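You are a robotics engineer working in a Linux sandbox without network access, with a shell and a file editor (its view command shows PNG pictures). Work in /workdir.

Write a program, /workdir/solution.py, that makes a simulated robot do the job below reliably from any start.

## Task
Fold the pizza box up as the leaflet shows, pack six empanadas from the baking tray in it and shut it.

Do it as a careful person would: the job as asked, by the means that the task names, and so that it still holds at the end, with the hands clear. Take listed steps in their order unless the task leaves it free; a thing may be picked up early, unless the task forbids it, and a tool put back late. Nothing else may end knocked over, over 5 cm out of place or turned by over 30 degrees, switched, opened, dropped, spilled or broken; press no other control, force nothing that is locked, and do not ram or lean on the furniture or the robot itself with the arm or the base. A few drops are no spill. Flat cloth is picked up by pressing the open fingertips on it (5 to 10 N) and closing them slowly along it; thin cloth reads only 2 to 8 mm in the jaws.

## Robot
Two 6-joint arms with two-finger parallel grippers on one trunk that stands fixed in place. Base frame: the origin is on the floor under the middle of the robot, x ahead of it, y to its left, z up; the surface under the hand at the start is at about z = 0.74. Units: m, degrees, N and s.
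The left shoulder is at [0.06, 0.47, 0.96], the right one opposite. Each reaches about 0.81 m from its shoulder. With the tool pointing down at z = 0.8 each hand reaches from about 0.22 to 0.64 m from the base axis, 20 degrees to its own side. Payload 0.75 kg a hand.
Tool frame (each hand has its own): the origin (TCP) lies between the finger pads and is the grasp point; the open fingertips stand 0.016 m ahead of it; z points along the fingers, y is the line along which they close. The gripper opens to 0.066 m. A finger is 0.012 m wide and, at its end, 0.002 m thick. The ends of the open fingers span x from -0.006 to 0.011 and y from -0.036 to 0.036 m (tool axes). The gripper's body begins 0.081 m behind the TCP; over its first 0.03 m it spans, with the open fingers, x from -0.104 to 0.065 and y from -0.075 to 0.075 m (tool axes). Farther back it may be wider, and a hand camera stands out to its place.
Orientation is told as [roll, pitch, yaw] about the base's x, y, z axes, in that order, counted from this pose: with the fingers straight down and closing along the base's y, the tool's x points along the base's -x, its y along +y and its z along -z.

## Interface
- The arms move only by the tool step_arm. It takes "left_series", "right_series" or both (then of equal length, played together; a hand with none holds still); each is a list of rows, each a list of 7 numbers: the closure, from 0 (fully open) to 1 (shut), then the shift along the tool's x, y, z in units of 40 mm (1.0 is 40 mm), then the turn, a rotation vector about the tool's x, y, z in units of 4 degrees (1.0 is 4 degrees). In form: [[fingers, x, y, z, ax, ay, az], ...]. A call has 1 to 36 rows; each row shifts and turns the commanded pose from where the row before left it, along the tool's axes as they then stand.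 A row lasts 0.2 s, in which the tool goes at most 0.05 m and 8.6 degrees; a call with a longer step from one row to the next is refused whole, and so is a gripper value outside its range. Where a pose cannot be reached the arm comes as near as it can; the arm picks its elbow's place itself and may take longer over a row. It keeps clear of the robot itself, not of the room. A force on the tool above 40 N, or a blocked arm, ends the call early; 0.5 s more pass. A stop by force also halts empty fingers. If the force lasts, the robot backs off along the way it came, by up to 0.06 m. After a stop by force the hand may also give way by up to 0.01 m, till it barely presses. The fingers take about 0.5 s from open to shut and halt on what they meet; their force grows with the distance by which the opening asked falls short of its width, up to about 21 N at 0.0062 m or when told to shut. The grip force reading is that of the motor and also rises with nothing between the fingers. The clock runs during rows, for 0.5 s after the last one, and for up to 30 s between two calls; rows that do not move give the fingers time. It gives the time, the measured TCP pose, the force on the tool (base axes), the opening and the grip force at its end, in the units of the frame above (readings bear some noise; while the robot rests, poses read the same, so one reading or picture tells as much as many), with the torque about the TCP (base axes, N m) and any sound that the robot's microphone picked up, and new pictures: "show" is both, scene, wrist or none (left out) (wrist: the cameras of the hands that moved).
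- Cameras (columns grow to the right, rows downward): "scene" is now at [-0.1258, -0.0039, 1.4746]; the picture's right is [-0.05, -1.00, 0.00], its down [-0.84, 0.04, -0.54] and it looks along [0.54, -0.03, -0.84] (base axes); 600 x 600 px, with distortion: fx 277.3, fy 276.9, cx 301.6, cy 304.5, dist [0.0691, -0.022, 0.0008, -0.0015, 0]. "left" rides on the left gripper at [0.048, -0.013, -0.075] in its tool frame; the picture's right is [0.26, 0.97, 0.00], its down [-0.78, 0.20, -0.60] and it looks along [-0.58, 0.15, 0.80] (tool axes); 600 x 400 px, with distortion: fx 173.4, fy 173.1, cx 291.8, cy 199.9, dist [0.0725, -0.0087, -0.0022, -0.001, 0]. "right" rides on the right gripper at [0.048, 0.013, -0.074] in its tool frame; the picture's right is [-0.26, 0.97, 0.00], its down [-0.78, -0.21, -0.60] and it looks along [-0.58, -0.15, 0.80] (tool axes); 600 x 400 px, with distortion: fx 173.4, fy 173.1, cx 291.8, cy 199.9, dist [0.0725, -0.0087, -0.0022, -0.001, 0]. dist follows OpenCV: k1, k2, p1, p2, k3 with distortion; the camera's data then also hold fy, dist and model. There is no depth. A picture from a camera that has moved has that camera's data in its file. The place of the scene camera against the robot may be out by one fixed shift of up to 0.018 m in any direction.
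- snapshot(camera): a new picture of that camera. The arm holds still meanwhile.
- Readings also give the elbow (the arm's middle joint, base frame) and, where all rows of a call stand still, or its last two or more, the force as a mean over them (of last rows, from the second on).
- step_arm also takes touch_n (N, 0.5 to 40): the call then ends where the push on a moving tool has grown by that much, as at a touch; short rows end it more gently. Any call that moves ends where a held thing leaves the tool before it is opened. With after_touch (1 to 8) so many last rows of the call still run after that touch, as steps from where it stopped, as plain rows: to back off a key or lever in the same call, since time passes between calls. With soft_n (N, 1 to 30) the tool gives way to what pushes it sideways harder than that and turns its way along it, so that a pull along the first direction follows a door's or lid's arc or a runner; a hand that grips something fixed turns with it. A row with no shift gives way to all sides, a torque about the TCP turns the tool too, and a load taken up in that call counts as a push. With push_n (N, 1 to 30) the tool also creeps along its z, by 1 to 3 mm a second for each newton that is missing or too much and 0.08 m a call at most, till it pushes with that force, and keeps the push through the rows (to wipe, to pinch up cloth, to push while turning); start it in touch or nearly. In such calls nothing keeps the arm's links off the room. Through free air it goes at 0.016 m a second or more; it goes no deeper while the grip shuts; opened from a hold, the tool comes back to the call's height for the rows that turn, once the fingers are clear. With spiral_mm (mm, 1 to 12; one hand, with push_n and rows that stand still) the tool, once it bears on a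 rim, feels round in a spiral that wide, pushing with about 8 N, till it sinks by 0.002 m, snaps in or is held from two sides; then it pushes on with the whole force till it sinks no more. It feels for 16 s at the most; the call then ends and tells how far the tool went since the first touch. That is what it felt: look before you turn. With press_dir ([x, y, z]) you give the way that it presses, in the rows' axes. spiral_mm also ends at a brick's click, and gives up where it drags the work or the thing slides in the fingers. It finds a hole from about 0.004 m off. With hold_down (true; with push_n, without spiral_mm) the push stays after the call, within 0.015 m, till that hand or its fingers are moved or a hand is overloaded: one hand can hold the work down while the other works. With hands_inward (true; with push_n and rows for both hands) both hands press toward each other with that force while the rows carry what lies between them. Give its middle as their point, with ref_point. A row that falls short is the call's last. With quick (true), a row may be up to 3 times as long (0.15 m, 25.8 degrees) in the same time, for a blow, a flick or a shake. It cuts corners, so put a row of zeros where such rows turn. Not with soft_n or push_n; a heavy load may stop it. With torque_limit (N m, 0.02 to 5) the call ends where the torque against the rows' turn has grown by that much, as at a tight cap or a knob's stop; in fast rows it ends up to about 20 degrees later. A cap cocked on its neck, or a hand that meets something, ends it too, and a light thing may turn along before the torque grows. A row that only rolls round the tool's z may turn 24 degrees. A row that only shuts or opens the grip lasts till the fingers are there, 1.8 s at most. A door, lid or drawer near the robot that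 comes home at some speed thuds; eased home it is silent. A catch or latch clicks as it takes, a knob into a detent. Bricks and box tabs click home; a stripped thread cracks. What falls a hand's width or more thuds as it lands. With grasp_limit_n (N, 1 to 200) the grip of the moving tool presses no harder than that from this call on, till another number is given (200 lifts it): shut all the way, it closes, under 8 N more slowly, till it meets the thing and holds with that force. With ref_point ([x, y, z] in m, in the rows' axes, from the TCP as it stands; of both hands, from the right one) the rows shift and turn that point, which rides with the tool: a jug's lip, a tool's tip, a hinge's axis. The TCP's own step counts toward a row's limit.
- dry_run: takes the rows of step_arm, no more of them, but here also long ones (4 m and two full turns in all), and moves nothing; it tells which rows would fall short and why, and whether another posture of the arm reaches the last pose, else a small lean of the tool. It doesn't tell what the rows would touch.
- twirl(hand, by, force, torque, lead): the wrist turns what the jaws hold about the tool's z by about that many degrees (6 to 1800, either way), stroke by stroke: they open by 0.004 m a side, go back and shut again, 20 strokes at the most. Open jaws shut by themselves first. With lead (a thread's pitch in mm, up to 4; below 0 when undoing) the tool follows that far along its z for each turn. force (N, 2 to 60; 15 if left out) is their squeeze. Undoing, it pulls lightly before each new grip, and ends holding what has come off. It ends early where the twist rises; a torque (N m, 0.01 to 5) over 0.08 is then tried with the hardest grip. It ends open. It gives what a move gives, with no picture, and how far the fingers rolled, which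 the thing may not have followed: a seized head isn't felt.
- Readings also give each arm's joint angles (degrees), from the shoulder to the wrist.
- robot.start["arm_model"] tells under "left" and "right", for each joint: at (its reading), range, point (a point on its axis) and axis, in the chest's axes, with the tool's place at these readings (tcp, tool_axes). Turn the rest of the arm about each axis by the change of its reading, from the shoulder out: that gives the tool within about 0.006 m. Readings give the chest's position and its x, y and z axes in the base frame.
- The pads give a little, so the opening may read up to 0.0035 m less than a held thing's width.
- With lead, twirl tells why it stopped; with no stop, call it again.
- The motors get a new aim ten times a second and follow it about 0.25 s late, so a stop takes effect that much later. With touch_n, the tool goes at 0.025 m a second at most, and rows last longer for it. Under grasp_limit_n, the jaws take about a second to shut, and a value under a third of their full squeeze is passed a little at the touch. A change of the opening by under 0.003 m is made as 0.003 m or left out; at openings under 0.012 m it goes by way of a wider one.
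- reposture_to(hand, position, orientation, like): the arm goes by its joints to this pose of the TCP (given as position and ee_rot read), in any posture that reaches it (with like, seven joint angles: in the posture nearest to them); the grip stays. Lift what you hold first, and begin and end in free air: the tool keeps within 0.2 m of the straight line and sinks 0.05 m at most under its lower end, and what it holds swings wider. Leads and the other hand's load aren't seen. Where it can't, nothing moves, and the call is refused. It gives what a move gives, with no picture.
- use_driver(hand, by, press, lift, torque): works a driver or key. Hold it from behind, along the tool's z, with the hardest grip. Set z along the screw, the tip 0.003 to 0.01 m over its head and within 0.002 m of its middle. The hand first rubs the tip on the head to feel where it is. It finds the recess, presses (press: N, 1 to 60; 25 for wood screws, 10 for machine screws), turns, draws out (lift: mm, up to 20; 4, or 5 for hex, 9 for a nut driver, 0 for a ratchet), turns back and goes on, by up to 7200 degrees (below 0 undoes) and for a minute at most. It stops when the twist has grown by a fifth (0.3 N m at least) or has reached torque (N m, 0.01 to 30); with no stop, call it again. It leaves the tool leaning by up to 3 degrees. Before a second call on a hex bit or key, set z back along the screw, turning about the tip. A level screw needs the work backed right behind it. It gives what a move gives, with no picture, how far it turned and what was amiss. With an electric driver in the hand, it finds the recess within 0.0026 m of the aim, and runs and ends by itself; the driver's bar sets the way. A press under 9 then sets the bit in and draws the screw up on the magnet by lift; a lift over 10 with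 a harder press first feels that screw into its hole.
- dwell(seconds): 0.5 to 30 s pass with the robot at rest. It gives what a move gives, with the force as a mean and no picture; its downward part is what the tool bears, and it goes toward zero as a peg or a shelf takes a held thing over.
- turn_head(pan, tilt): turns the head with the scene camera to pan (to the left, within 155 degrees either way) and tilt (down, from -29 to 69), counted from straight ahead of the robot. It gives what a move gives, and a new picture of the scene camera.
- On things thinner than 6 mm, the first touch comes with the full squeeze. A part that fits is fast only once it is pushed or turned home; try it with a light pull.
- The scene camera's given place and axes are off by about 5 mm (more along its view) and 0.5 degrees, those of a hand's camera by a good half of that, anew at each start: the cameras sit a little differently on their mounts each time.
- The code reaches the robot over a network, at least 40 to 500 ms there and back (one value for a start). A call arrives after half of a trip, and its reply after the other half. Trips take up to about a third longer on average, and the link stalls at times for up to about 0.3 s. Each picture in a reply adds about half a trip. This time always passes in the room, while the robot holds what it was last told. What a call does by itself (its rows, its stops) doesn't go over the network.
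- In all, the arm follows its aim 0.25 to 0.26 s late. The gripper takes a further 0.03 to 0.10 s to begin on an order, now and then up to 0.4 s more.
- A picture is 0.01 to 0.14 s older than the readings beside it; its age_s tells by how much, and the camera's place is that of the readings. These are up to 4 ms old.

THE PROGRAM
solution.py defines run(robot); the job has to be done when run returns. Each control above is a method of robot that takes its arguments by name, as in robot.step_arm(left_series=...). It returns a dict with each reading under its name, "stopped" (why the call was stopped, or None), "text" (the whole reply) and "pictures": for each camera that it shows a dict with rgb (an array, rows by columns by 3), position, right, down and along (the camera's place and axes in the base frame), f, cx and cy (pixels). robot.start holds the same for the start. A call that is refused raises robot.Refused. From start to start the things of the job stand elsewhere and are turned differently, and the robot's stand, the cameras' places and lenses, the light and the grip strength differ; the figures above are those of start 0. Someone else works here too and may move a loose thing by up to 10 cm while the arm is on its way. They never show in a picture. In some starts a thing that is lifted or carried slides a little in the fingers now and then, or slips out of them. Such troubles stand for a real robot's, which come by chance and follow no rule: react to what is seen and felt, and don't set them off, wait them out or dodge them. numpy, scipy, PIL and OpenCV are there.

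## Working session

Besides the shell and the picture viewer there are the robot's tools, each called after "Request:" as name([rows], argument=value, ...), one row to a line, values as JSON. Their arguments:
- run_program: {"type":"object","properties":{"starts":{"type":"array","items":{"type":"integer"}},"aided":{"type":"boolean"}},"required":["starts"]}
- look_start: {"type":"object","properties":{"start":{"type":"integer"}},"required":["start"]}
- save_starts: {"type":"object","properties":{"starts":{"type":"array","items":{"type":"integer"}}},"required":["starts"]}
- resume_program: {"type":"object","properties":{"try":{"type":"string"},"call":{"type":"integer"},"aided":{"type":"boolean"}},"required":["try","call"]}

Start 0 reads:
time: 0.0
left_position: [0.3644, 0.3078, 0.9948]
left_ee_rot: [0.5, 0.9, -0.1]
left_wrist_force: [-0.1, 0.4, 0.0]
left_torque: [-0.01, 0.04, 0.0]
left_opening: 0.066
left_grip_force: 0.1
left_joint angles: [28.1, -0.6, 0.0, 103.4, 0.0, 78.4, 27.9]
left_elbow: [0.11, 0.4438, 1.2608]
right_position: [0.348, -0.0503, 1.0171]
right_ee_rot: [-1.1, 0.8, 0.4]
right_wrist_force: [-1.0, -0.1, -0.8]
right_torque: [0.0, 0.03, -0.02]
right_opening: 0.066
right_grip_force: 0.0
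right_joint angles: [55.5, 33.9, 0.0, 48.3, 0.1, 99.2, 55.1]
right_elbow: [0.183, -0.2909, 1.1761]
chest position: [-0.0001, -0.0, 0.9599]
chest axes: [[1.0, 0.0, 0.0], [0.0, 1.0, 0.0], [0.0, 0.0, 1.0]]
head pan, tilt: [-2.8, 57.4]
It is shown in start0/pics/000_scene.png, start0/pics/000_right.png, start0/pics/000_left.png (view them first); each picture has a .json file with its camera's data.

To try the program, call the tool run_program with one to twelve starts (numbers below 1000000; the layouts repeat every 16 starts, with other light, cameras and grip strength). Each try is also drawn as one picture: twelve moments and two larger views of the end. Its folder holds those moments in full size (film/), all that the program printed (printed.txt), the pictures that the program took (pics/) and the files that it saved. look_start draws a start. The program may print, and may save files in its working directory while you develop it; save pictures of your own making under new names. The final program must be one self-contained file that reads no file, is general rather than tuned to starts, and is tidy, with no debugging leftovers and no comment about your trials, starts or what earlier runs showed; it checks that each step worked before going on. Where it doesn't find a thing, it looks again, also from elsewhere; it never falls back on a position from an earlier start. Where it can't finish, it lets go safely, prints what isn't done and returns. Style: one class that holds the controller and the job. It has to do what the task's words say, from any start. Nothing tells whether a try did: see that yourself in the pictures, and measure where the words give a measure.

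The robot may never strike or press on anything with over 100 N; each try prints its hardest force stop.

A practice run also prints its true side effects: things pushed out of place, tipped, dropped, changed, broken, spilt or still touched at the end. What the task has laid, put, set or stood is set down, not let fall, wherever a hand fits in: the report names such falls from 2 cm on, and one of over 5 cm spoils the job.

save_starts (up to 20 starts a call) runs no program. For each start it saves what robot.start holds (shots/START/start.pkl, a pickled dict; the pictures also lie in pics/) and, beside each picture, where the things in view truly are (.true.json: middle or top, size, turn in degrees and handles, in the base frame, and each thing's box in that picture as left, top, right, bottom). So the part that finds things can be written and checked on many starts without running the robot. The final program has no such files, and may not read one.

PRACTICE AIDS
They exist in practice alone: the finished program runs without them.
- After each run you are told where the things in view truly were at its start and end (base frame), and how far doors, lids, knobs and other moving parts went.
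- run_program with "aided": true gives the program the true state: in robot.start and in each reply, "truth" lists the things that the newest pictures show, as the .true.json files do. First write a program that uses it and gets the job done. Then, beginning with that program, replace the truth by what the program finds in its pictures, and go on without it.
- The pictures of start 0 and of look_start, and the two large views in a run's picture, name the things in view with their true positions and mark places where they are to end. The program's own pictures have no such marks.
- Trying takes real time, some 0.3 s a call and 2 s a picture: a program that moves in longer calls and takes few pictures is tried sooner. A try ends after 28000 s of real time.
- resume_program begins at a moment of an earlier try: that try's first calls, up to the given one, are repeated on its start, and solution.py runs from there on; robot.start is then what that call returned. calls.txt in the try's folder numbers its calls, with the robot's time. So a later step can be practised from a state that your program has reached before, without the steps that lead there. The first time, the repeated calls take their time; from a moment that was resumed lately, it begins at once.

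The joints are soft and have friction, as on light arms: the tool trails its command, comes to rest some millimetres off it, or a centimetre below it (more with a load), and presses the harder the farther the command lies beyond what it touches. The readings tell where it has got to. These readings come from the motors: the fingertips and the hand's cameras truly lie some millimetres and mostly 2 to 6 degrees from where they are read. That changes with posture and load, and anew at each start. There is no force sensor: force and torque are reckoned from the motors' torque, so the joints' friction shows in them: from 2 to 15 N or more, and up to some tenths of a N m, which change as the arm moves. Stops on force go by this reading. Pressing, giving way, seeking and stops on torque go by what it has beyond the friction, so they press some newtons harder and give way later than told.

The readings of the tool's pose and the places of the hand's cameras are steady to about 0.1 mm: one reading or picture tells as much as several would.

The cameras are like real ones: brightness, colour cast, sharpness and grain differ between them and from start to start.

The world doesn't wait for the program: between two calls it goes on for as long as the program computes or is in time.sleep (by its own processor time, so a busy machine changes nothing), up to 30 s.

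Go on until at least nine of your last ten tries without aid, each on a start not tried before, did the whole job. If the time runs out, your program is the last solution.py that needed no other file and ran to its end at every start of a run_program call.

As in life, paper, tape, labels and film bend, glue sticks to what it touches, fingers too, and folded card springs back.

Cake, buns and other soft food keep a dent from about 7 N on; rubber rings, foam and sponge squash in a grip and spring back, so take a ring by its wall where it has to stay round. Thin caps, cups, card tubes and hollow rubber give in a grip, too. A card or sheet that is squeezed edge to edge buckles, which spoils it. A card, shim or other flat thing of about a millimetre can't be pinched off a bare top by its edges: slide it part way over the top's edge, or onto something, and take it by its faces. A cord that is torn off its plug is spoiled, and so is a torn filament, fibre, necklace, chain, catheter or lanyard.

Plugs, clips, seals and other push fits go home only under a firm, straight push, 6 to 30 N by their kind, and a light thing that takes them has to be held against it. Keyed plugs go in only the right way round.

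```bash
cd /workdir; ls -laR . | head -60; nproc; free -g; python3 -c "import numpy, scipy, cv2, PIL; print(numpy.__version__, scipy.__version__, cv2.__version__, PIL.__version__)"; python3 --version
```

```text
.:
total 16
drwxr-xr-x  4 agent agent 4096 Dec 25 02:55 .
drwxr-xr-x 22 root  root  4096 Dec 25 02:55 ..
drwxr-xr-x  2 agent agent 4096 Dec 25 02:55 pics
drwxr-xr-x  3 agent agent 4096 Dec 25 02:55 start0

./pics:
total 8
drwxr-xr-x 2 agent agent 4096 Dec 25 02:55 .
drwxr-xr-x 4 agent agent 4096 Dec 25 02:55 ..

./start0:
total 12
drwxr-xr-x 3 agent agent 4096 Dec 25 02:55 .
drwxr-xr-x 4 agent agent 4096 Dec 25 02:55 ..
drwxr-xr-x 2 agent agent 4096 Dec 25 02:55 pics

./start0/pics:
total 1132
drwxr-xr-x 2 agent agent   4096 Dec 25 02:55 .
drwxr-xr-x 3 agent agent   4096 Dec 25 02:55 ..
-rw-r--r-- 1 agent agent    277 Jan  1  1970 000_left.json
-rw-r--r-- 1 agent agent 329873 Jan  1  1970 000_left.png
-rw-r--r-- 1 agent agent    279 Jan  1  1970 000_right.json
-rw-r--r-- 1 agent agent 301734 Jan  1  1970 000_right.png
-rw-r--r-- 1 agent agent    276 Jan  1  1970 000_scene.json
-rw-r--r-- 1 agent agent 501728 Jan  1  1970 000_scene.png
2
               total        used        free      shared  buff/cache   available
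Mem:               3           0           3           0           0           3
Swap:              0           0           0
2.3.5 1.16.1 4.12.0 12.3.0
Python 3.13.15
```

View /workdir/start0/pics/000_scene.png

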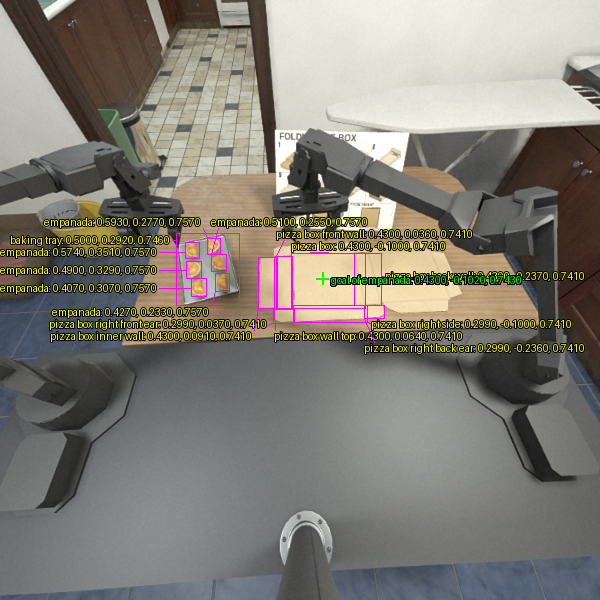

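View /workdir/start0/pics/000_right.png

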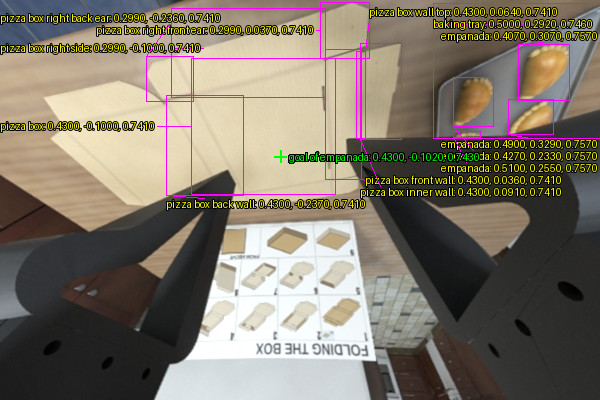

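View /workdir/start0/pics/000_left.png

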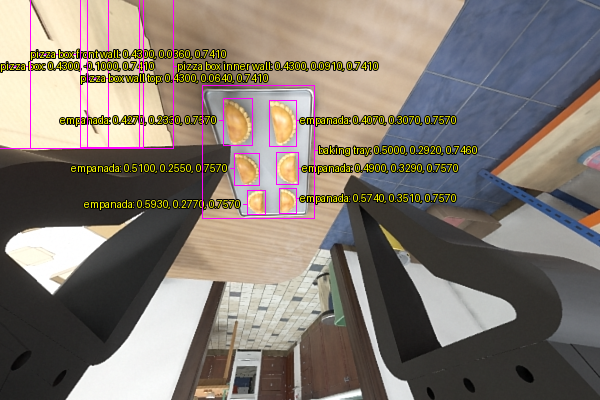

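Request:
save_starts(starts=[0,1,2,3,4,5,6,7,8,9,10,11,12,13,14,15])

```text
shots/0: start.pkl, pics/000_scene.true.json, pics/000_right.true.json, pics/000_left.true.json
shots/1: start.pkl, pics/000_scene.true.json, pics/000_right.true.json, pics/000_left.true.json
shots/2: start.pkl, pics/000_scene.true.json, pics/000_right.true.json, pics/000_left.true.json
shots/3: start.pkl, pics/000_scene.true.json, pics/000_right.true.json, pics/000_left.true.json
shots/4: start.pkl, pics/000_scene.true.json, pics/000_right.true.json, pics/000_left.true.json
shots/5: start.pkl, pics/000_scene.true.json, pics/000_right.true.json, pics/000_left.true.json
shots/6: start.pkl, pics/000_scene.true.json, pics/000_right.true.json, pics/000_left.true.json
shots/7: start.pkl, pics/000_scene.true.json, pics/000_right.true.json, pics/000_left.true.json
shots/8: start.pkl, pics/000_scene.true.json, pics/000_right.true.json, pics/000_left.true.json
shots/9: start.pkl, pics/000_scene.true.json, pics/000_right.true.json, pics/000_left.true.json
shots/10: start.pkl, pics/000_scene.true.json, pics/000_right.true.json, pics/000_left.true.json
shots/11: start.pkl, pics/000_scene.true.json, pics/000_right.true.json, pics/000_left.true.json
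shots/12: start.pkl, pics/000_scene.true.json, pics/000_right.true.json, pics/000_left.true.json
shots/13: start.pkl, pics/000_scene.true.json, pics/000_right.true.json, pics/000_left.true.json
shots/14: start.pkl, pics/000_scene.true.json, pics/000_right.true.json, pics/000_left.true.json
shots/15: start.pkl, pics/000_scene.true.json, pics/000_right.true.json, pics/000_left.true.json
```

```bash
cd /workdir; cat start0/pics/*.json; ls -R shots | head -40
```

```text
{"position": [0.3165, 0.2955, 1.0695], "right": [-0.2528, 0.9675, 0.0132], "down": [0.7851, 0.1971, 0.5872], "along": [0.5655, 0.1589, -0.8094], "f": 173.4, "cx": 291.8, "cy": 199.9, "fy": 173.1, "dist": [0.0725, -0.0087, -0.0022, -0.001, 0], "model": "radial", "age_s": 0.104}{"position": [0.3004, -0.0365, 1.0914], "right": [0.2497, 0.9681, -0.0218], "down": [0.7846, -0.189, 0.5904], "along": [0.5675, -0.1645, -0.8068], "f": 173.4, "cx": 291.8, "cy": 199.9, "fy": 173.1, "dist": [0.0725, -0.0087, -0.0022, -0.001, 0], "model": "radial", "age_s": 0.093}{"position": [-0.1258, -0.0039, 1.4746], "right": [-0.049, -0.9988, 0.0], "down": [-0.841, 0.0412, -0.5394], "along": [0.5388, -0.0264, -0.842], "f": 277.3, "cx": 301.6, "cy": 304.5, "fy": 276.9, "dist": [0.0691, -0.022, 0.0008, -0.0015, 0], "model": "radial", "age_s": 0.087}shots:
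0
1
10
11
12
13
14
15
2
3
4
5
6
7
8
9

shots/0:
pics
start.pkl

shots/0/pics:
000_left.json
000_left.png
000_left.true.json
000_right.json
000_right.png
000_right.true.json
000_scene.json
000_scene.png
000_scene.true.json

shots/1:
pics
start.pkl

shots/1/pics:
000_left.json
000_left.png
```

```bash
cd /workdir; cat shots/0/pics/000_scene.true.json; echo; python3 -c "
import pickle
s=pickle.load(open('shots/0/start.pkl','rb'))
for k,v in s.items():
    if k=='pictures':
        for c,p in v.items(): print(c,{a:(b.shape if a=='rgb' else b) for a,b in p.items()})
    else: print(k,':',v)
"
```

```text
{"time_s": 0.0, "things": [{"name": "pizza box", "centre": [0.43, -0.1, 0.741], "size": [0.213, 0.223, 0.003], "yaw": -180.0, "tilt": 0, "foot_top_z": [0.74, 0.743], "box": [291, 253, 365, 308]}, {"name": "empanada", "centre": [0.49, 0.329, 0.757], "size": [0.069, 0.038, 0.027], "yaw": -161.0, "tilt": 0, "foot_top_z": [0.744, 0.771], "box": [186, 261, 201, 278]}, {"name": "pizza box inside", "top": [0.43, -0.102, 0.743], "size": [0.186, 0.186], "yaw": -180.0}, {"name": "empanada", "centre": [0.427, 0.233, 0.757], "size": [0.069, 0.038, 0.027], "yaw": 10.0, "tilt": 0, "foot_top_z": [0.744, 0.771], "box": [215, 273, 229, 291]}, {"name": "empanada", "centre": [0.407, 0.307, 0.757], "size": [0.069, 0.038, 0.026], "yaw": 21.0, "tilt": 0, "foot_top_z": [0.744, 0.77], "box": [191, 278, 206, 296]}, {"name": "empanada", "centre": [0.51, 0.255, 0.757], "size": [0.069, 0.038, 0.027], "yaw": 18.0, "tilt": 0, "foot_top_z": [0.744, 0.771], "box": [211, 254, 226, 271]}, {"name": "empanada", "centre": [0.593, 0.277, 0.757], "size": [0.069, 0.038, 0.027], "yaw": -168.0, "tilt": 0, "foot_top_z": [0.744, 0.771], "box": [207, 238, 220, 254]}, {"name": "empanada", "centre": [0.574, 0.351, 0.757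], "size": [0.069, 0.038, 0.026], "yaw": 8.0, "tilt": 0, "foot_top_z": [0.744, 0.77], "box": [185, 242, 199, 258]}, {"name": "pizza box right side", "centre": [0.299, -0.1, 0.741], "moves": "turns", "axis": [0.0, 1.0, 0.0], "pivot": [0.324, -0.1, 0.741], "now": 0.0, "shut_open": [90.0, 0.0], "box": [293, 305, 367, 322]}, {"name": "baking tray", "centre": [0.5, 0.292, 0.746], "size": [0.17, 0.27, 0.012], "yaw": -75.0, "tilt": 0, "foot_top_z": [0.74, 0.752], "box": [176, 233, 239, 305]}, {"name": "pizza box right front ear", "centre": [0.299, 0.037, 0.741], "handles": [[0.303, 0.06, 0.741]], "moves": "turns", "axis": [1.0, 0.0, 0.0], "pivot": [0.298, 0.008, 0.741], "now": -0.0, "shut_open": [90.0, 0.0], "box": [273, 308, 294, 323]}, {"name": "pizza box front wall", "centre": [0.43, 0.036, 0.741], "moves": "turns", "axis": [1.0, 0.0, 0.0], "pivot": [0.43, 0.011, 0.741], "now": -0.0, "shut_open": [90.0, 0.0], "box": [276, 256, 292, 309]}, {"name": "pizza box wall top", "centre": [0.43, 0.064, 0.741], "moves": "turns", "axis": [1.0, 0.0, 0.0], "pivot": [0.43, 0.06, 0.741], "now": 0.0, "shut_open": [90.0, 0.0], "box": [274, 257, 277, 308]}, {"name": "pizza box inner wall", "centre": [0.43, 0.091, 0.741], "handles": [[0.43, 0.107, 0.741]], "moves": "turns", "axis": [1.0, 0.0, 0.0], "pivot": [0.43, 0.067, 0.741], "now": 0.0, "shut_open": [90.0, 0.0], "box": [258, 257, 274, 308]}, {"name": "pizza box right back ear", "centre": [0.299, -0.236, 0.741], "handles": [[0.303, -0.257, 0.741]], "moves": "turns", "axis": [-1.0, 0.0, 0.0], "pivot": [0.298, -0.209, 0.741], "now": 0.0, "shut_open": [90.0, 0.0], "box": [364, 305, 384, 318]}, {"name": "pizza box back wall", "centre": [0.43, -0.237, 0.741], "moves": "turns", "axis": [-1.0, 0.0, 0.0], "pivot": [0.43, -0.212, 0.741], "now": -0.0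, "shut_open": [90.0, 0.0], "box": [354, 253, 381, 305]}]}
stopped : None
text : time: 0.0
left_position: [0.3644, 0.3078, 0.9948]
left_ee_rot: [0.5, 0.9, -0.1]
left_wrist_force: [-0.1, 0.4, 0.0]
left_torque: [-0.01, 0.04, 0.0]
left_opening: 0.066
left_grip_force: 0.1
left_joint angles: [28.1, -0.6, 0.0, 103.4, 0.0, 78.4, 27.9]
left_elbow: [0.11, 0.4438, 1.2608]
right_position: [0.348, -0.0503, 1.0171]
right_ee_rot: [-1.1, 0.8, 0.4]
right_wrist_force: [-1.0, -0.1, -0.8]
right_torque: [0.0, 0.03, -0.02]
right_opening: 0.066
right_grip_force: 0.0
right_joint angles: [55.5, 33.9, 0.0, 48.3, 0.1, 99.2, 55.1]
right_elbow: [0.183, -0.2909, 1.1761]
chest position: [-0.0001, -0.0, 0.9599]
chest axes: [[1.0, 0.0, 0.0], [0.0, 1.0, 0.0], [0.0, 0.0, 1.0]]
head pan, tilt: [-2.8, 57.4]
time : 0.0
left_position : [0.3644, 0.3078, 0.9948]
left_ee_rot : [0.5, 0.9, -0.1]
left_wrist_force : [-0.1, 0.4, 0.0]
left_torque : [-0.01, 0.04, 0.0]
left_opening : 0.066
left_grip_force : 0.1
left_joint angles : [28.1, -0.6, 0.0, 103.4, 0.0, 78.4, 27.9]
left_elbow : [0.11, 0.4438, 1.2608]
right_position : [0.348, -0.0503, 1.0171]
right_ee_rot : [-1.1, 0.8, 0.4]
right_wrist_force : [-1.0, -0.1, -0.8]
right_torque : [0.0, 0.03, -0.02]
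right_opening : 0.066
right_grip_force : 0.0
right_joint angles : [55.5, 33.9, 0.0, 48.3, 0.1, 99.2, 55.1]
right_elbow : [0.183, -0.2909, 1.1761]
chest position : [-0.0001, -0.0, 0.9599]
chest axes : [[1.0, 0.0, 0.0], [0.0, 1.0, 0.0], [0.0, 0.0, 1.0]]
head pan, tilt : [-2.8, 57.4]
scene {'position': array([-0.1258, -0.0039,  1.4746]), 'right': array([-0.049 , -0.9988,  0.    ]), 'down': array([-0.841 ,  0.0412, -0.5394]), 'along': array([ 0.5388, -0.0264, -0.842 ]), 'f': 277.3, 'cx': 301.6, 'cy': 304.5, 'fy': 276.9, 'dist': array([ 0.0691, -0.022 ,  0.0008, -0.0015,  0.    ]), 'model': 'radial', 'age_s': 0.087, 'rgb': (600, 600, 3)}
right {'position': array([ 0.3004, -0.0365,  1.0914]), 'right': array([ 0.2497,  0.9681, -0.0218]), 'down': array([ 0.7846, -0.189 ,  0.5904]), 'along': array([ 0.5675, -0.1645, -0.8068]), 'f': 173.4, 'cx': 291.8, 'cy': 199.9, 'fy': 173.1, 'dist': array([ 0.0725, -0.0087, -0.0022, -0.001 ,  0.    ]), 'model': 'radial', 'age_s': 0.093, 'rgb': (400, 600, 3)}
left {'position': array([0.3165, 0.2955, 1.0695]), 'right': array([-0.2528,  0.9675,  0.0132]), 'down': array([0.7851, 0.1971, 0.5872]), 'along': array([ 0.5655,  0.1589, -0.8094]), 'f': 173.4, 'cx': 291.8, 'cy': 199.9, 'fy': 173.1, 'dist': array([ 0.0725, -0.0087, -0.0022, -0.001 ,  0.    ]), 'model': 'radial', 'age_s': 0.104, 'rgb': (400, 600, 3)}
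arm_model : {'left': {'at': [28.08, -0.63, 0.0, 103.4, -0.02, 78.36, 27.89], 'range': [[-175.0, 175.0], [-104.0, 70.0], [0.0, 0.0], [2.0, 178.0], [-175.0, 175.0], [-105.0, 126.0], [-175.0, 175.0]], 'point': [[0.06, 0.47, -0.048], [0.06, 0.47, 0.0], [0.06, 0.47, 0.0], [0.1096, 0.4435, 0.3006], [0.2817, 0.3517, 0.2565], [0.3678, 0.3058, 0.2344], [0.366, 0.3068, 0.1296]], 'axis': [[0.0, 0.0, -1.0], [0.4707, 0.8823, 0.0], [0.0, 0.0, 0.0], [0.4707, 0.8823, 0.0], [-0.8605, 0.459, 0.2209], [0.4707, 0.8823, 0.0003], [0.0172, -0.0095, 0.9998]], 'slides': [False, False, False, False, False, False, False], 'tcp': [0.3644, 0.3077, 0.0347], 'tool_axes': [[-0.9999, 0.0024, 0.0165], [0.0026, 1.0, 0.0095], [-0.0164, 0.0095, -0.9998]]}, 'right': {'at': [55.52, 33.88, 0.0, 48.3, 0.08, 99.23, 55.06], 'range': [[-175.0, 175.0], [-104.0, 70.0], [0.0, 0.0], [2.0, 178.0], [-175.0, 175.0], [-105.0, 126.0], [-175.0, 175.0]], 'point': [[0.06, -0.47, -0.0481], [0.06, -0.47, 0.0], [0.06, -0.47, 0.0], [0.1827, -0.2914, 0.2159], [0.2948, -0.1281, 0.2431], [0.3509, -0.0464, 0.2567], [0.3494, -0.0484, 0.152]], 'axis': [[0.0, 0.0, 1.0], [-0.8243, 0.5661, 0.0], [0.0, 0.0, 0.0], [-0.8243, 0.5661, 0.0], [0.5609, 0.8166, 0.1362], [-0.8244, 0.566, 0.0014], [-0.015, -0.0195, -0.9997]], 'slides': [False, False, False, False, False, False, False], 'tcp': [0.348, -0.0503, 0.057], 'tool_axes': [[-0.9999, -0.0073, 0.0144], [-0.0075, 0.9998, -0.0194], [-0.0143, -0.0195, -0.9997]]}}
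```

```bash
cd /workdir; python3 -c "
from PIL import Image
ims=[Image.open(f'shots/{i}/pics/000_scene.png').crop((100,80,550,380)) for i in range(16)]
W=Image.new('RGB',(450*4,300*4))
for i,im in enumerate(ims): W.paste(im,((i%4)*450,(i//4)*300))
W.save('pics/all.png')
"
```

```text
(no output)
```

View /workdir/pics/all.png

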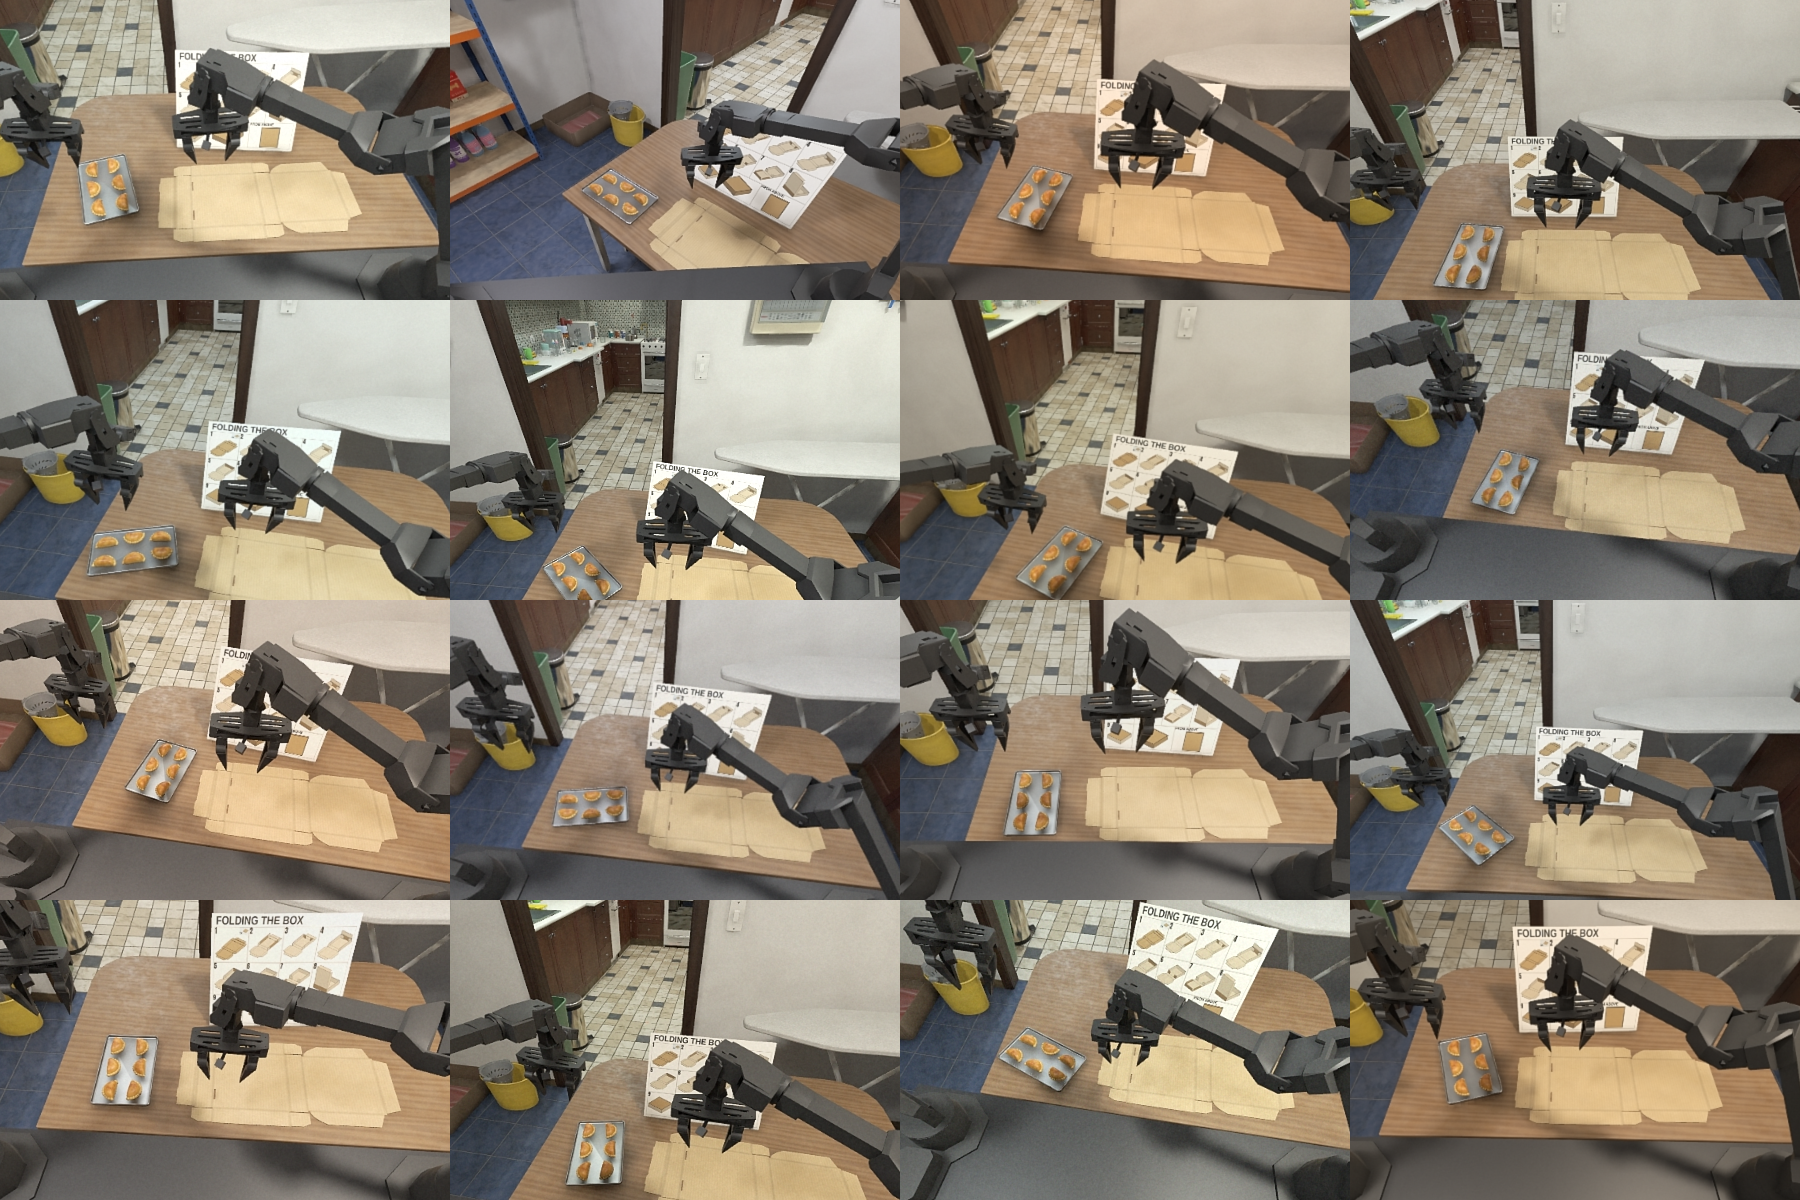

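```bash
cd /workdir; cat > truthlist.py <<'E'
import json,sys,pickle
for i in map(int,sys.argv[1:]):
    th={}
    emp=[]
    for c in ['scene','left','right']:
        t=json.load(open(f'shots/{i}/pics/000_{c}.true.json'))['things']
        for x in t:
            if x['name']=='empanada':
                if x['centre'] not in [e['centre'] for e in emp]: emp.append(x)
            else: th.setdefault(x['name'],x)
    s=pickle.load(open(f'shots/{i}/start.pkl','rb'))
    b=th['pizza box'];t=th['baking tray']
    print(i,'box',b['centre'],b['size'],b['yaw'],'tray',t['centre'],t['size'],t['yaw'],'n',len(emp), s['head pan, tilt'], s['pictures']['scene']['position'], round(s['pictures']['scene']['f']))
    print('    ',[ (e['centre'],e['yaw'],e['size']) for e in emp][:7])
    print('    ',[k for k in th if k not in ('pizza box','baking tray')])
    print('    ',s['left_position'],s['left_ee_rot'],s['right_position'],s['right_ee_rot'],s['chest position'])
E
python3 truthlist.py $(seq 0 15)
```

```text
0 box [0.43, -0.1, 0.741] [0.213, 0.223, 0.003] -180.0 tray [0.5, 0.292, 0.746] [0.17, 0.27, 0.012] -75.0 n 6 [-2.8, 57.4] [-0.1258 -0.0039  1.4746] 277
     [([0.49, 0.329, 0.757], -161.0, [0.069, 0.038, 0.027]), ([0.427, 0.233, 0.757], 10.0, [0.069, 0.038, 0.027]), ([0.407, 0.307, 0.757], 21.0, [0.069, 0.038, 0.026]), ([0.51, 0.255, 0.757], 18.0, [0.069, 0.038, 0.027]), ([0.593, 0.277, 0.757], -168.0, [0.069, 0.038, 0.027]), ([0.574, 0.351, 0.757], 8.0, [0.069, 0.038, 0.026])]
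     ['pizza box inside', 'pizza box right side', 'pizza box right front ear', 'pizza box front wall', 'pizza box wall top', 'pizza box inner wall', 'pizza box right back ear', 'pizza box back wall']
     [0.3644, 0.3078, 0.9948] [0.5, 0.9, -0.1] [0.348, -0.0503, 1.0171] [-1.1, 0.8, 0.4] [-0.0001, -0.0, 0.9599]Traceback (most recent call last):
  File "/workdir/truthlist.py", line 12, in <module>
    b=th['pizza box'];t=th['baking tray']
                        ~~^^^^^^^^^^^^^^^
KeyError: 'baking tray'
```

Request:
look_start(start=1)

```text
time: 0.0
left_position: [0.3338, 0.7084, 1.0504]
left_ee_rot: [-0.9, 1.1, 0.1]
left_wrist_force: [0.0, 0.0, 1.0]
left_torque: [0.0, 0.01, 0.0]
left_opening: 0.066
left_grip_force: 0.0
left_joint angles: [-41.0, 1.7, 0.0, 89.9, -0.1, 90.0, -41.0]
left_elbow: [0.1119, 0.5149, 1.2581]
right_position: [0.3779, -0.1767, 0.9688]
right_ee_rot: [-0.9, 0.9, 0.2]
right_wrist_force: [0.2, -0.3, 0.9]
right_torque: [0.06, 0.02, 0.03]
right_opening: 0.066
right_grip_force: 0.1
right_joint angles: [42.7, 16.7, 0.0, 85.2, 0.0, 79.4, 42.4]
right_elbow: [0.165, -0.373, 1.2299]
chest position: [-0.0, -0.0001, 0.9601]
chest axes: [[1.0, 0.0, 0.0], [0.0, 1.0, 0.0], [0.0, 0.0, 1.0]]
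head pan, tilt: [-3.0, 54.0]
pictures: runs/002_start1/pics/000_scene.png, runs/002_start1/pics/000_right.png, runs/002_start1/pics/000_left.png
```

```bash
cd /workdir; sed -i "s/t=th\['baking tray'\]/t=th.get('baking tray',dict(centre=None,size=None,yaw=None))/" truthlist.py; python3 truthlist.py $(seq 0 15) | cut -c1-330
```

```text
0 box [0.43, -0.1, 0.741] [0.213, 0.223, 0.003] -180.0 tray [0.5, 0.292, 0.746] [0.17, 0.27, 0.012] -75.0 n 6 [-2.8, 57.4] [-0.1258 -0.0039  1.4746] 277
     [([0.49, 0.329, 0.757], -161.0, [0.069, 0.038, 0.027]), ([0.427, 0.233, 0.757], 10.0, [0.069, 0.038, 0.027]), ([0.407, 0.307, 0.757], 21.0, [0.069, 0.038, 0.026]), ([0.51, 0.255, 0.757], 18.0, [0.069, 0.038, 0.027]), ([0.593, 0.277, 0.757], -168.0, [0.069, 0.038, 0.027]), ([0.574, 0.351, 0.757], 8.0, [0.069, 0.038, 0.026])]
     ['pizza box inside', 'pizza box right side', 'pizza box right front ear', 'pizza box front wall', 'pizza box wall top', 'pizza box inner wall', 'pizza box right back ear', 'pizza box back wall']
     [0.3644, 0.3078, 0.9948] [0.5, 0.9, -0.1] [0.348, -0.0503, 1.0171] [-1.1, 0.8, 0.4] [-0.0001, -0.0, 0.9599]
1 box [0.304, -0.234, 0.741] [0.213, 0.223, 0.003] 135.0 tray None None None n 6 [-3.0, 54.0] [-0.1214 -0.0045  1.4794] 245
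     [([0.584, 0.068, 0.757], 51.0, [0.069, 0.038, 0.027]), ([0.588, 0.183, 0.757], -138.0, [0.069, 0.038, 0.027]), ([0.47, 0.058, 0.757], 44.0, [0.069, 0.038, 0.027]), ([0.643, 0.131, 0.757], -127.0, [0.069, 0.038, 0.026]), ([0.529, 0.121, 0.757], -130.0, [0.069, 0.038, 0.027]), ([0.525, 0.006, 0.757], -140.0, [0.069, 0.038, 0.
     ['pizza box inside', 'pizza box front wall', 'pizza box wall top', 'pizza box inner wall', 'pizza box left front ear', 'pizza box right front ear', 'pizza box left side', 'pizza box right side', 'pizza box back wall']
     [0.3338, 0.7084, 1.0504] [-0.9, 1.1, 0.1] [0.3779, -0.1767, 0.9688] [-0.9, 0.9, 0.2] [-0.0, -0.0001, 0.9601]
2 box [0.43, -0.1, 0.741] [0.213, 0.223, 0.003] -180.0 tray [0.505, 0.281, 0.746] [0.17, 0.27, 0.012] -104.0 n 6 [4.7, 54.4] [-0.122   0.007   1.4789] 270
     [([0.496, 0.244, 0.757], -11.0, [0.069, 0.038, 0.027]), ([0.579, 0.223, 0.757], 163.0, [0.069, 0.038, 0.027]), ([0.412, 0.265, 0.757], -19.0, [0.069, 0.038, 0.027]), ([0.514, 0.318, 0.757], 170.0, [0.069, 0.038, 0.027]), ([0.598, 0.297, 0.757], -21.0, [0.069, 0.038, 0.026]), ([0.431, 0.339, 0.757], -8.0, [0.069, 0.038, 0.02
     ['pizza box inside', 'pizza box right side', 'pizza box right front ear', 'pizza box inner wall', 'pizza box front wall', 'pizza box wall top', 'pizza box right back ear', 'pizza box back wall']
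     [0.3952, 0.318, 0.998] [0.5, 1.1, -0.1] [0.2856, -0.036, 1.0579] [-1.1, 0.6, 0.3] [-0.0, -0.0, 0.9601]
3 box [0.38, -0.05, 0.741] [0.213, 0.223, 0.003] -180.0 tray [0.419, 0.282, 0.746] [0.17, 0.27, 0.012] 85.0 n 6 [0.5, 47.2] [-1.1290e-01  8.0000e-04  1.4902e+00] 258
     [([0.501, 0.237, 0.757], -179.0, [0.069, 0.038, 0.026]), ([0.416, 0.245, 0.757], -1.0, [0.069, 0.038, 0.027]), ([0.337, 0.328, 0.757], -8.0, [0.069, 0.038, 0.027]), ([0.33, 0.252, 0.757], 168.0, [0.069, 0.038, 0.026]), ([0.422, 0.32, 0.757], 178.0, [0.069, 0.038, 0.027]), ([0.508, 0.313, 0.757], 170.0, [0.069, 0.038, 0.027]
     ['pizza box inside', 'pizza box right side', 'pizza box right front ear', 'pizza box front wall', 'pizza box wall top', 'pizza box right back ear', 'pizza box inner wall', 'pizza box back wall']
     [0.4055, 0.4155, 0.9887] [0.1, 1.2, 0.0] [0.2876, -0.0144, 1.0559] [-1.2, 0.6, 0.4] [0.0, -0.0, 0.9599]
4 box [0.43, -0.1, 0.741] [0.213, 0.223, 0.003] -180.0 tray [0.426, 0.33, 0.746] [0.17, 0.27, 0.012] -161.0 n 6 [10.6, 46.4] [-0.1136  0.0174  1.4915] 290
     [([0.49, 0.261, 0.757], -78.0, [0.069, 0.038, 0.026]), ([0.391, 0.318, 0.757], -68.0, [0.069, 0.038, 0.027]), ([0.434, 0.424, 0.757], -65.0, [0.069, 0.038, 0.026]), ([0.418, 0.236, 0.757], 106.0, [0.069, 0.038, 0.027]), ([0.462, 0.342, 0.757], 113.0, [0.069, 0.038, 0.027]), ([0.363, 0.399, 0.757], -76.0, [0.069, 0.038, 0.02
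     ['pizza box inside', 'pizza box right front ear', 'pizza box front wall', 'pizza box right side', 'pizza box wall top', 'pizza box inner wall', 'pizza box left front ear', 'pizza box right back ear']
     [0.3307, 0.2946, 1.0423] [0.7, 0.9, -0.1] [0.3506, -0.0187, 1.0089] [-1.2, 0.8, 0.5] [-0.0, -0.0001, 0.9601]
5 box [0.43, -0.1, 0.741] [0.213, 0.223, 0.003] -180.0 tray [0.437, 0.326, 0.746] [0.17, 0.27, 0.012] 138.0 n 6 [6.1, 40.8] [-0.1067  0.0106  1.5011] 253
     [([0.523, 0.365, 0.757], -126.0, [0.069, 0.038, 0.026]), ([0.408, 0.237, 0.757], -139.0, [0.069, 0.038, 0.026]), ([0.466, 0.416, 0.757], -137.0, [0.069, 0.038, 0.027]), ([0.351, 0.287, 0.757], 45.0, [0.069, 0.038, 0.027]), ([0.465, 0.301, 0.757], 52.0, [0.069, 0.038, 0.027]), ([0.409, 0.351, 0.757], -129.0, [0.069, 0.038, 0
     ['pizza box inside', 'pizza box right front ear', 'pizza box right side', 'pizza box front wall', 'pizza box wall top', 'pizza box inner wall', 'pizza box right back ear', 'pizza box left front ear']
     [0.413, 0.38, 0.9995] [0.2, 1.1, 0.0] [0.2872, 0.0061, 1.0439] [-1.2, 0.6, 0.5] [0.0001, -0.0001, 0.9599]
6 box [0.43, -0.1, 0.741] [0.213, 0.223, 0.003] -180.0 tray [0.441, 0.263, 0.746] [0.17, 0.27, 0.012] -109.0 n 6 [10.4, 44.6] [-0.1116  0.0174  1.4945] 281
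     [([0.372, 0.327, 0.757], -13.0, [0.069, 0.038, 0.026]), ([0.453, 0.299, 0.757], 165.0, [0.069, 0.038, 0.027]), ([0.51, 0.199, 0.757], 158.0, [0.069, 0.038, 0.027]), ([0.535, 0.271, 0.757], -26.0, [0.069, 0.038, 0.026]), ([0.347, 0.255, 0.757], -24.0, [0.069, 0.038, 0.027]), ([0.429, 0.227, 0.757], -16.0, [0.069, 0.038, 0.02
     ['pizza box inside', 'pizza box right front ear', 'pizza box right side', 'pizza box front wall', 'pizza box wall top', 'pizza box inner wall', 'pizza box right back ear', 'pizza box back wall']
     [0.3476, 0.3242, 0.9811] [0.5, 0.9, -0.2] [0.2864, -0.028, 1.014] [-1.1, 0.6, 0.4] [0.0001, -0.0001, 0.96]
7 box [0.38, -0.15, 0.741] [0.213, 0.223, 0.003] -180.0 tray [0.408, 0.253, 0.746] [0.17, 0.27, 0.012] 78.0 n 6 [7.2, 62.2] [-0.1334  0.0094  1.468 ] 239
     [([0.4, 0.216, 0.757], -8.0, [0.069, 0.038, 0.027]), ([0.485, 0.199, 0.757], 174.0, [0.069, 0.038, 0.026]), ([0.5, 0.273, 0.757], 163.0, [0.069, 0.038, 0.027]), ([0.316, 0.233, 0.757], 161.0, [0.069, 0.038, 0.026]), ([0.331, 0.307, 0.757], -15.0, [0.069, 0.038, 0.027]), ([0.416, 0.29, 0.757], 171.0, [0.069, 0.038, 0.027])]
     ['pizza box inside', 'pizza box front wall', 'pizza box wall top', 'pizza box inner wall', 'pizza box right front ear', 'pizza box right side', 'pizza box left front ear', 'pizza box left side']
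     [0.3788, 0.3126, 1.0092] [0.5, 1.0, -0.2] [0.348, -0.0496, 0.9936] [-1.1, 0.9, 0.5] [-0.0002, -0.0001, 0.9599]
8 box [0.43, -0.1, 0.741] [0.213, 0.223, 0.003] -180.0 tray [0.508, 0.26, 0.746] [0.17, 0.27, 0.012] -102.0 n 6 [9.2, 58.9] [-0.129   0.0126  1.4724] 258
     [([0.516, 0.297, 0.757], 172.0, [0.069, 0.038, 0.027]), ([0.5, 0.223, 0.757], -9.0, [0.069, 0.038, 0.027]), ([0.432, 0.315, 0.757], -6.0, [0.069, 0.038, 0.026]), ([0.6, 0.279, 0.757], -19.0, [0.069, 0.038, 0.026]), ([0.416, 0.241, 0.757], -17.0, [0.069, 0.038, 0.027]), ([0.584, 0.205, 0.757], 165.0, [0.069, 0.038, 0.027])]
     ['pizza box inside', 'pizza box right front ear', 'pizza box right side', 'pizza box front wall', 'pizza box wall top', 'pizza box inner wall', 'pizza box right back ear', 'pizza box back wall']
     [0.4317, 0.4047, 0.99] [0.3, 1.2, -0.1] [0.2873, -0.0122, 1.0427] [-1.3, 0.6, 0.5] [-0.0, -0.0001, 0.9599]
9 box [0.43, -0.1, 0.741] [0.213, 0.223, 0.003] -180.0 tray None None None n 6 [7.1, 56.1] [-0.1247  0.0103  1.4763] 242
     [([0.462, 0.309, 0.757], 105.0, [0.069, 0.038, 0.027]), ([0.444, 0.393, 0.757], -81.0, [0.069, 0.038, 0.027]), ([0.388, 0.293, 0.757], -74.0, [0.069, 0.038, 0.027]), ([0.406, 0.209, 0.757], 108.0, [0.069, 0.038, 0.026]), ([0.48, 0.225, 0.757], 97.0, [0.069, 0.038, 0.027]), ([0.37, 0.377, 0.757], 95.0, [0.069, 0.038, 0.026])
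     ['pizza box inside', 'pizza box right front ear', 'pizza box front wall', 'pizza box wall top', 'pizza box inner wall', 'pizza box right side', 'pizza box left front ear', 'pizza box left side', 'pizza box right back ear']
     [0.3547, 0.4142, 1.0599] [0.2, 1.0, -0.1] [0.3511, 0.0051, 0.9724] [-1.2, 0.8, 0.5] [-0.0002, 0.0002, 0.96]
10 box [0.38, -0.15, 0.741] [0.213, 0.223, 0.003] -180.0 tray [0.375, 0.244, 0.746] [0.17, 0.27, 0.012] 92.0 n 6 [0.6, 59.8] [-1.2930e-01  8.0000e-04  1.4711e+00] 249
     [([0.288, 0.28, 0.757], -1.0, [0.069, 0.038, 0.027]), ([0.374, 0.282, 0.757], -175.0, [0.069, 0.038, 0.027]), ([0.376, 0.206, 0.757], 6.0, [0.069, 0.038, 0.027]), ([0.46, 0.284, 0.757], 177.0, [0.069, 0.038, 0.027]), ([0.462, 0.208, 0.757], -172.0, [0.069, 0.038, 0.026]), ([0.29, 0.204, 0.757], 175.0, [0.069, 0.038, 0.026])
     ['pizza box inside', 'pizza box right front ear', 'pizza box front wall', 'pizza box wall top', 'pizza box inner wall', 'pizza box right side', 'pizza box left front ear', 'pizza box left side']
     [0.3431, 0.282, 1.0259] [0.7, 1.0, -0.1] [0.2867, -0.0291, 1.0719] [-1.1, 0.8, 0.4] [0.0001, 0.0001, 0.9599]
11 box [0.43, -0.1, 0.741] [0.213, 0.223, 0.003] -180.0 tray [0.469, 0.322, 0.746] [0.17, 0.27, 0.012] -41.0 n 6 [2.5, 48.6] [-0.1145  0.004   1.4879] 242
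     [([0.498, 0.297, 0.757], 52.0, [0.069, 0.038, 0.027]), ([0.554, 0.363, 0.757], -134.0, [0.069, 0.038, 0.027]), ([0.384, 0.282, 0.757], 55.0, [0.069, 0.038, 0.026]), ([0.442, 0.232, 0.757], 44.0, [0.069, 0.038, 0.027]), ([0.496, 0.412, 0.757], 42.0, [0.069, 0.038, 0.026]), ([0.44, 0.347, 0.757], -127.0, [0.069, 0.038, 0.027]
     ['pizza box inside', 'pizza box right front ear', 'pizza box right side', 'pizza box front wall', 'pizza box wall top', 'pizza box inner wall', 'pizza box right back ear', 'pizza box back wall']
     [0.4057, 0.3797, 0.9699] [0.2, 1.1, -0.1] [0.3498, -0.0323, 0.9654] [-1.1, 0.8, 0.4] [0.0002, 0.0001, 0.96]
12 box [0.43, -0.1, 0.741] [0.213, 0.223, 0.003] -180.0 tray [0.447, 0.279, 0.746] [0.17, 0.27, 0.012] 92.0 n 6 [3.8, 61.2] [-0.1315  0.005   1.4694] 293
     [([0.446, 0.317, 0.757], -175.0, [0.069, 0.038, 0.027]), ([0.448, 0.241, 0.757], 6.0, [0.069, 0.038, 0.027]), ([0.534, 0.244, 0.757], -172.0, [0.069, 0.038, 0.026]), ([0.363, 0.238, 0.757], 175.0, [0.069, 0.038, 0.026]), ([0.36, 0.314, 0.757], -1.0, [0.069, 0.038, 0.027]), ([0.532, 0.32, 0.757], 177.0, [0.069, 0.038, 0.027]
     ['pizza box inside', 'pizza box right front ear', 'pizza box right side', 'pizza box front wall', 'pizza box wall top', 'pizza box inner wall', 'pizza box right back ear', 'pizza box back wall']
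     [0.3608, 0.3509, 1.0376] [0.3, 1.0, 0.0] [0.2869, -0.0159, 0.9431] [-1.1, 0.6, 0.5] [0.0, -0.0001, 0.9601]
13 box [0.43, -0.1, 0.741] [0.213, 0.223, 0.003] -180.0 tray [0.452, 0.296, 0.746] [0.17, 0.27, 0.012] 103.0 n 6 [11.1, 45.1] [-0.1124  0.0186  1.4936] 281
     [([0.544, 0.278, 0.757], -161.0, [0.069, 0.038, 0.026]), ([0.376, 0.241, 0.757], -174.0, [0.069, 0.038, 0.026]), ([0.443, 0.334, 0.757], -164.0, [0.069, 0.038, 0.027]), ([0.359, 0.315, 0.757], 10.0, [0.069, 0.038, 0.027]), ([0.46, 0.259, 0.757], 17.0, [0.069, 0.038, 0.027]), ([0.527, 0.352, 0.757], -172.0, [0.069, 0.038, 0.
     ['pizza box inside', 'pizza box right front ear', 'pizza box right side', 'pizza box front wall', 'pizza box wall top', 'pizza box inner wall', 'pizza box right back ear', 'pizza box back wall']
     [0.3953, 0.3435, 1.0291] [0.5, 1.1, -0.1] [0.2868, -0.0288, 1.0395] [-1.1, 0.6, 0.5] [0.0, -0.0, 0.96]
14 box [0.43, -0.1, 0.741] [0.213, 0.223, 0.003] -180.0 tray [0.401, 0.324, 0.746] [0.17, 0.27, 0.012] 158.0 n 6 [9.6, 65.1] [-0.1383  0.0116  1.4643] 245
     [([0.398, 0.418, 0.757], -117.0, [0.069, 0.038, 0.027]), ([0.436, 0.309, 0.757], 72.0, [0.069, 0.038, 0.027]), ([0.468, 0.389, 0.757], -106.0, [0.069, 0.038, 0.026]), ([0.366, 0.338, 0.757], -109.0, [0.069, 0.038, 0.027]), ([0.403, 0.23, 0.757], -119.0, [0.069, 0.038, 0.026]), ([0.333, 0.258, 0.757], 65.0, [0.069, 0.038, 0.
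     ['pizza box inside', 'pizza box right front ear', 'pizza box right side', 'pizza box front wall', 'pizza box wall top', 'pizza box inner wall', 'pizza box right back ear', 'pizza box left front ear']
     [0.3132, 0.3728, 1.0754] [0.4, 0.9, -0.1] [0.2842, 0.0315, 0.9416] [-1.3, 0.7, 0.5] [-0.0, 0.0003, 0.9599]
15 box [0.43, -0.1, 0.741] [0.213, 0.223, 0.003] -180.0 tray [0.485, 0.276, 0.746] [0.17, 0.27, 0.012] -73.0 n 6 [1.0, 61.0] [-1.3110e-01  1.4000e-03  1.4696e+00] 278
     [([0.556, 0.338, 0.757], 10.0, [0.069, 0.038, 0.026]), ([0.474, 0.312, 0.757], -159.0, [0.069, 0.038, 0.027]), ([0.414, 0.214, 0.757], 12.0, [0.069, 0.038, 0.027]), ([0.578, 0.266, 0.757], -166.0, [0.069, 0.038, 0.027]), ([0.496, 0.24, 0.757], 20.0, [0.069, 0.038, 0.027]), ([0.392, 0.286, 0.757], 23.0, [0.069, 0.038, 0.026]
     ['pizza box inside', 'pizza box right front ear', 'pizza box right side', 'pizza box front wall', 'pizza box wall top', 'pizza box inner wall', 'pizza box right back ear', 'pizza box left front ear']
     [0.3591, 0.2964, 1.0061] [0.6, 0.9, -0.1] [0.3499, -0.0261, 0.9875] [-1.1, 0.8, 0.4] [0.0001, 0.0001, 0.9602]
```

View /workdir/runs/002_start1/pics/000_scene.png

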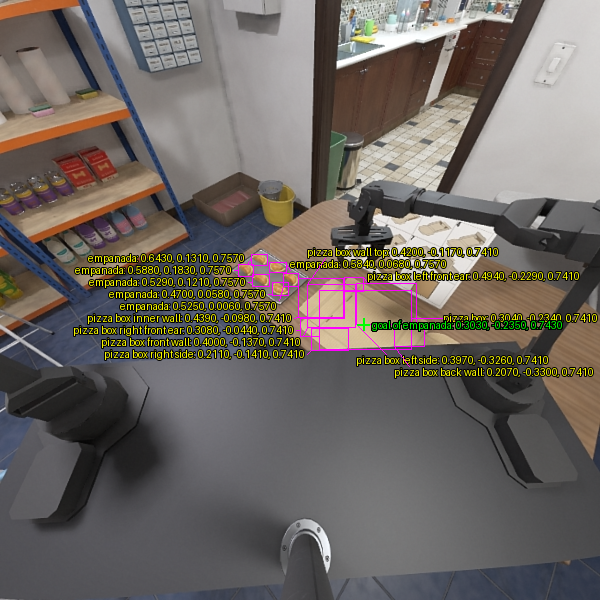

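```bash
mkdir -p /workdir/dev; cd /workdir; cat > dev/geo.py <<'E'
import numpy as np, cv2, json, pickle
from scipy.spatial.transform import Rotation as Rot
class Cam:
    def __init__(s,p):
        s.pos=np.array(p['position'],float)
        s.R=np.array([p['right'],p['down'],p['along']],float)
        s.K=np.array([[p['f'],0,p['cx']],[0,p.get('fy',p['f']),p['cy']],[0,0,1.]])
        s.d=np.array(p.get('dist',[0]*5),float)
        s.rgb=p.get('rgb')
    def proj(s,P):
        P=np.atleast_2d(np.array(P,float)); c=(P-s.pos)@s.R.T
        return cv2.projectPoints(c.reshape(-1,1,3),np.zeros(3),np.zeros(3),s.K,s.d)[0].reshape(-1,2)
    def rays(s,uv):
        uv=np.array(uv,float).reshape(-1,1,2)
        n=cv2.undistortPointsIter(uv,s.K,s.d,None,None,(3,40,1e-9)).reshape(-1,2)
        return np.c_[n,np.ones(len(n))]@s.R
    def onz(s,uv,z):
        r=s.rays(uv); return s.pos+r*((z-s.pos[2])/r[:,2:3])
def load(png):
    from PIL import Image
    p=json.load(open(png.replace('.png','.json'))); p['rgb']=np.array(Image.open(png).convert('RGB')); return Cam(p)
def start(i): return pickle.load(open(f'/workdir/shots/{i}/start.pkl','rb'))
E
cd dev; python3 -c "
from geo import *
c=Cam(start(0)['pictures']['scene'])
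print(c.onz([(277,226),(400,228)],0.74))
for z in (0.9,0.95,1.0): print(c.onz([(275,130),(408,133)],z))
for z in (0.74,0.8,0.85,0.87): print(c.onz([(150,345),(470,328),(300,336)],z))
c2=Cam(start(0)['pictures']['right'])
def tri(c1,u1,c2,u2):
    r1=c1.rays([u1])[0];r2=c2.rays([u2])[0]
    t=np.linalg.lstsq(np.c_[r1,-r2],c2.pos-c1.pos,rcond=None)[0]
    return c1.pos+t[0]*r1,c2.pos+t[1]*r2
print(tri(c,(275,130),c2,(374,360)))
print(tri(c,(277,226),c2,(355,221)))
"
python3 -c "
from PIL import Image
Image.open('/workdir/shots/12/pics/000_scene.png').crop((290,80,480,230)).resize((1140,900),Image.LANCZOS).save('/workdir/pics/a.png')"
```

```text
[[ 0.70499329  0.04929546  0.74      ]
 [ 0.66898374 -0.41469748  0.74      ]]
[[ 1.07165931  0.04268327  0.9       ]
 [ 1.01763587 -0.47678382  0.9       ]]
[[ 0.96745992  0.03862973  0.95      ]
 [ 0.91813745 -0.43563486  0.95      ]]
[[ 0.86326054  0.03457619  1.        ]
 [ 0.81863903 -0.3944859   1.        ]]
[[ 0.22964327  0.40680189  0.74      ]
 [ 0.23864617 -0.51581389  0.74      ]
 [ 0.23489466 -0.01689677  0.74      ]]
[[ 0.2006117   0.37325695  0.8       ]
 [ 0.20887926 -0.47400224  0.8       ]
 [ 0.20543417 -0.01583524  0.8       ]]
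[[ 0.17641872  0.34530283  0.85      ]
 [ 0.18407351 -0.43915921  0.85      ]
 [ 0.18088375 -0.01495062  0.85      ]]
[[ 0.16674152  0.33412119  0.87      ]
 [ 0.1741512  -0.42522199  0.87      ]
 [ 0.17106359 -0.01459677  0.87      ]]
(array([0.9990289 , 0.03985782, 0.93485165]), array([1.00148037, 0.01717669, 0.9381217 ]))
(array([0.62393914, 0.04410559, 0.81166931]), array([0.60570477, 0.02937465, 0.78998048]))
```

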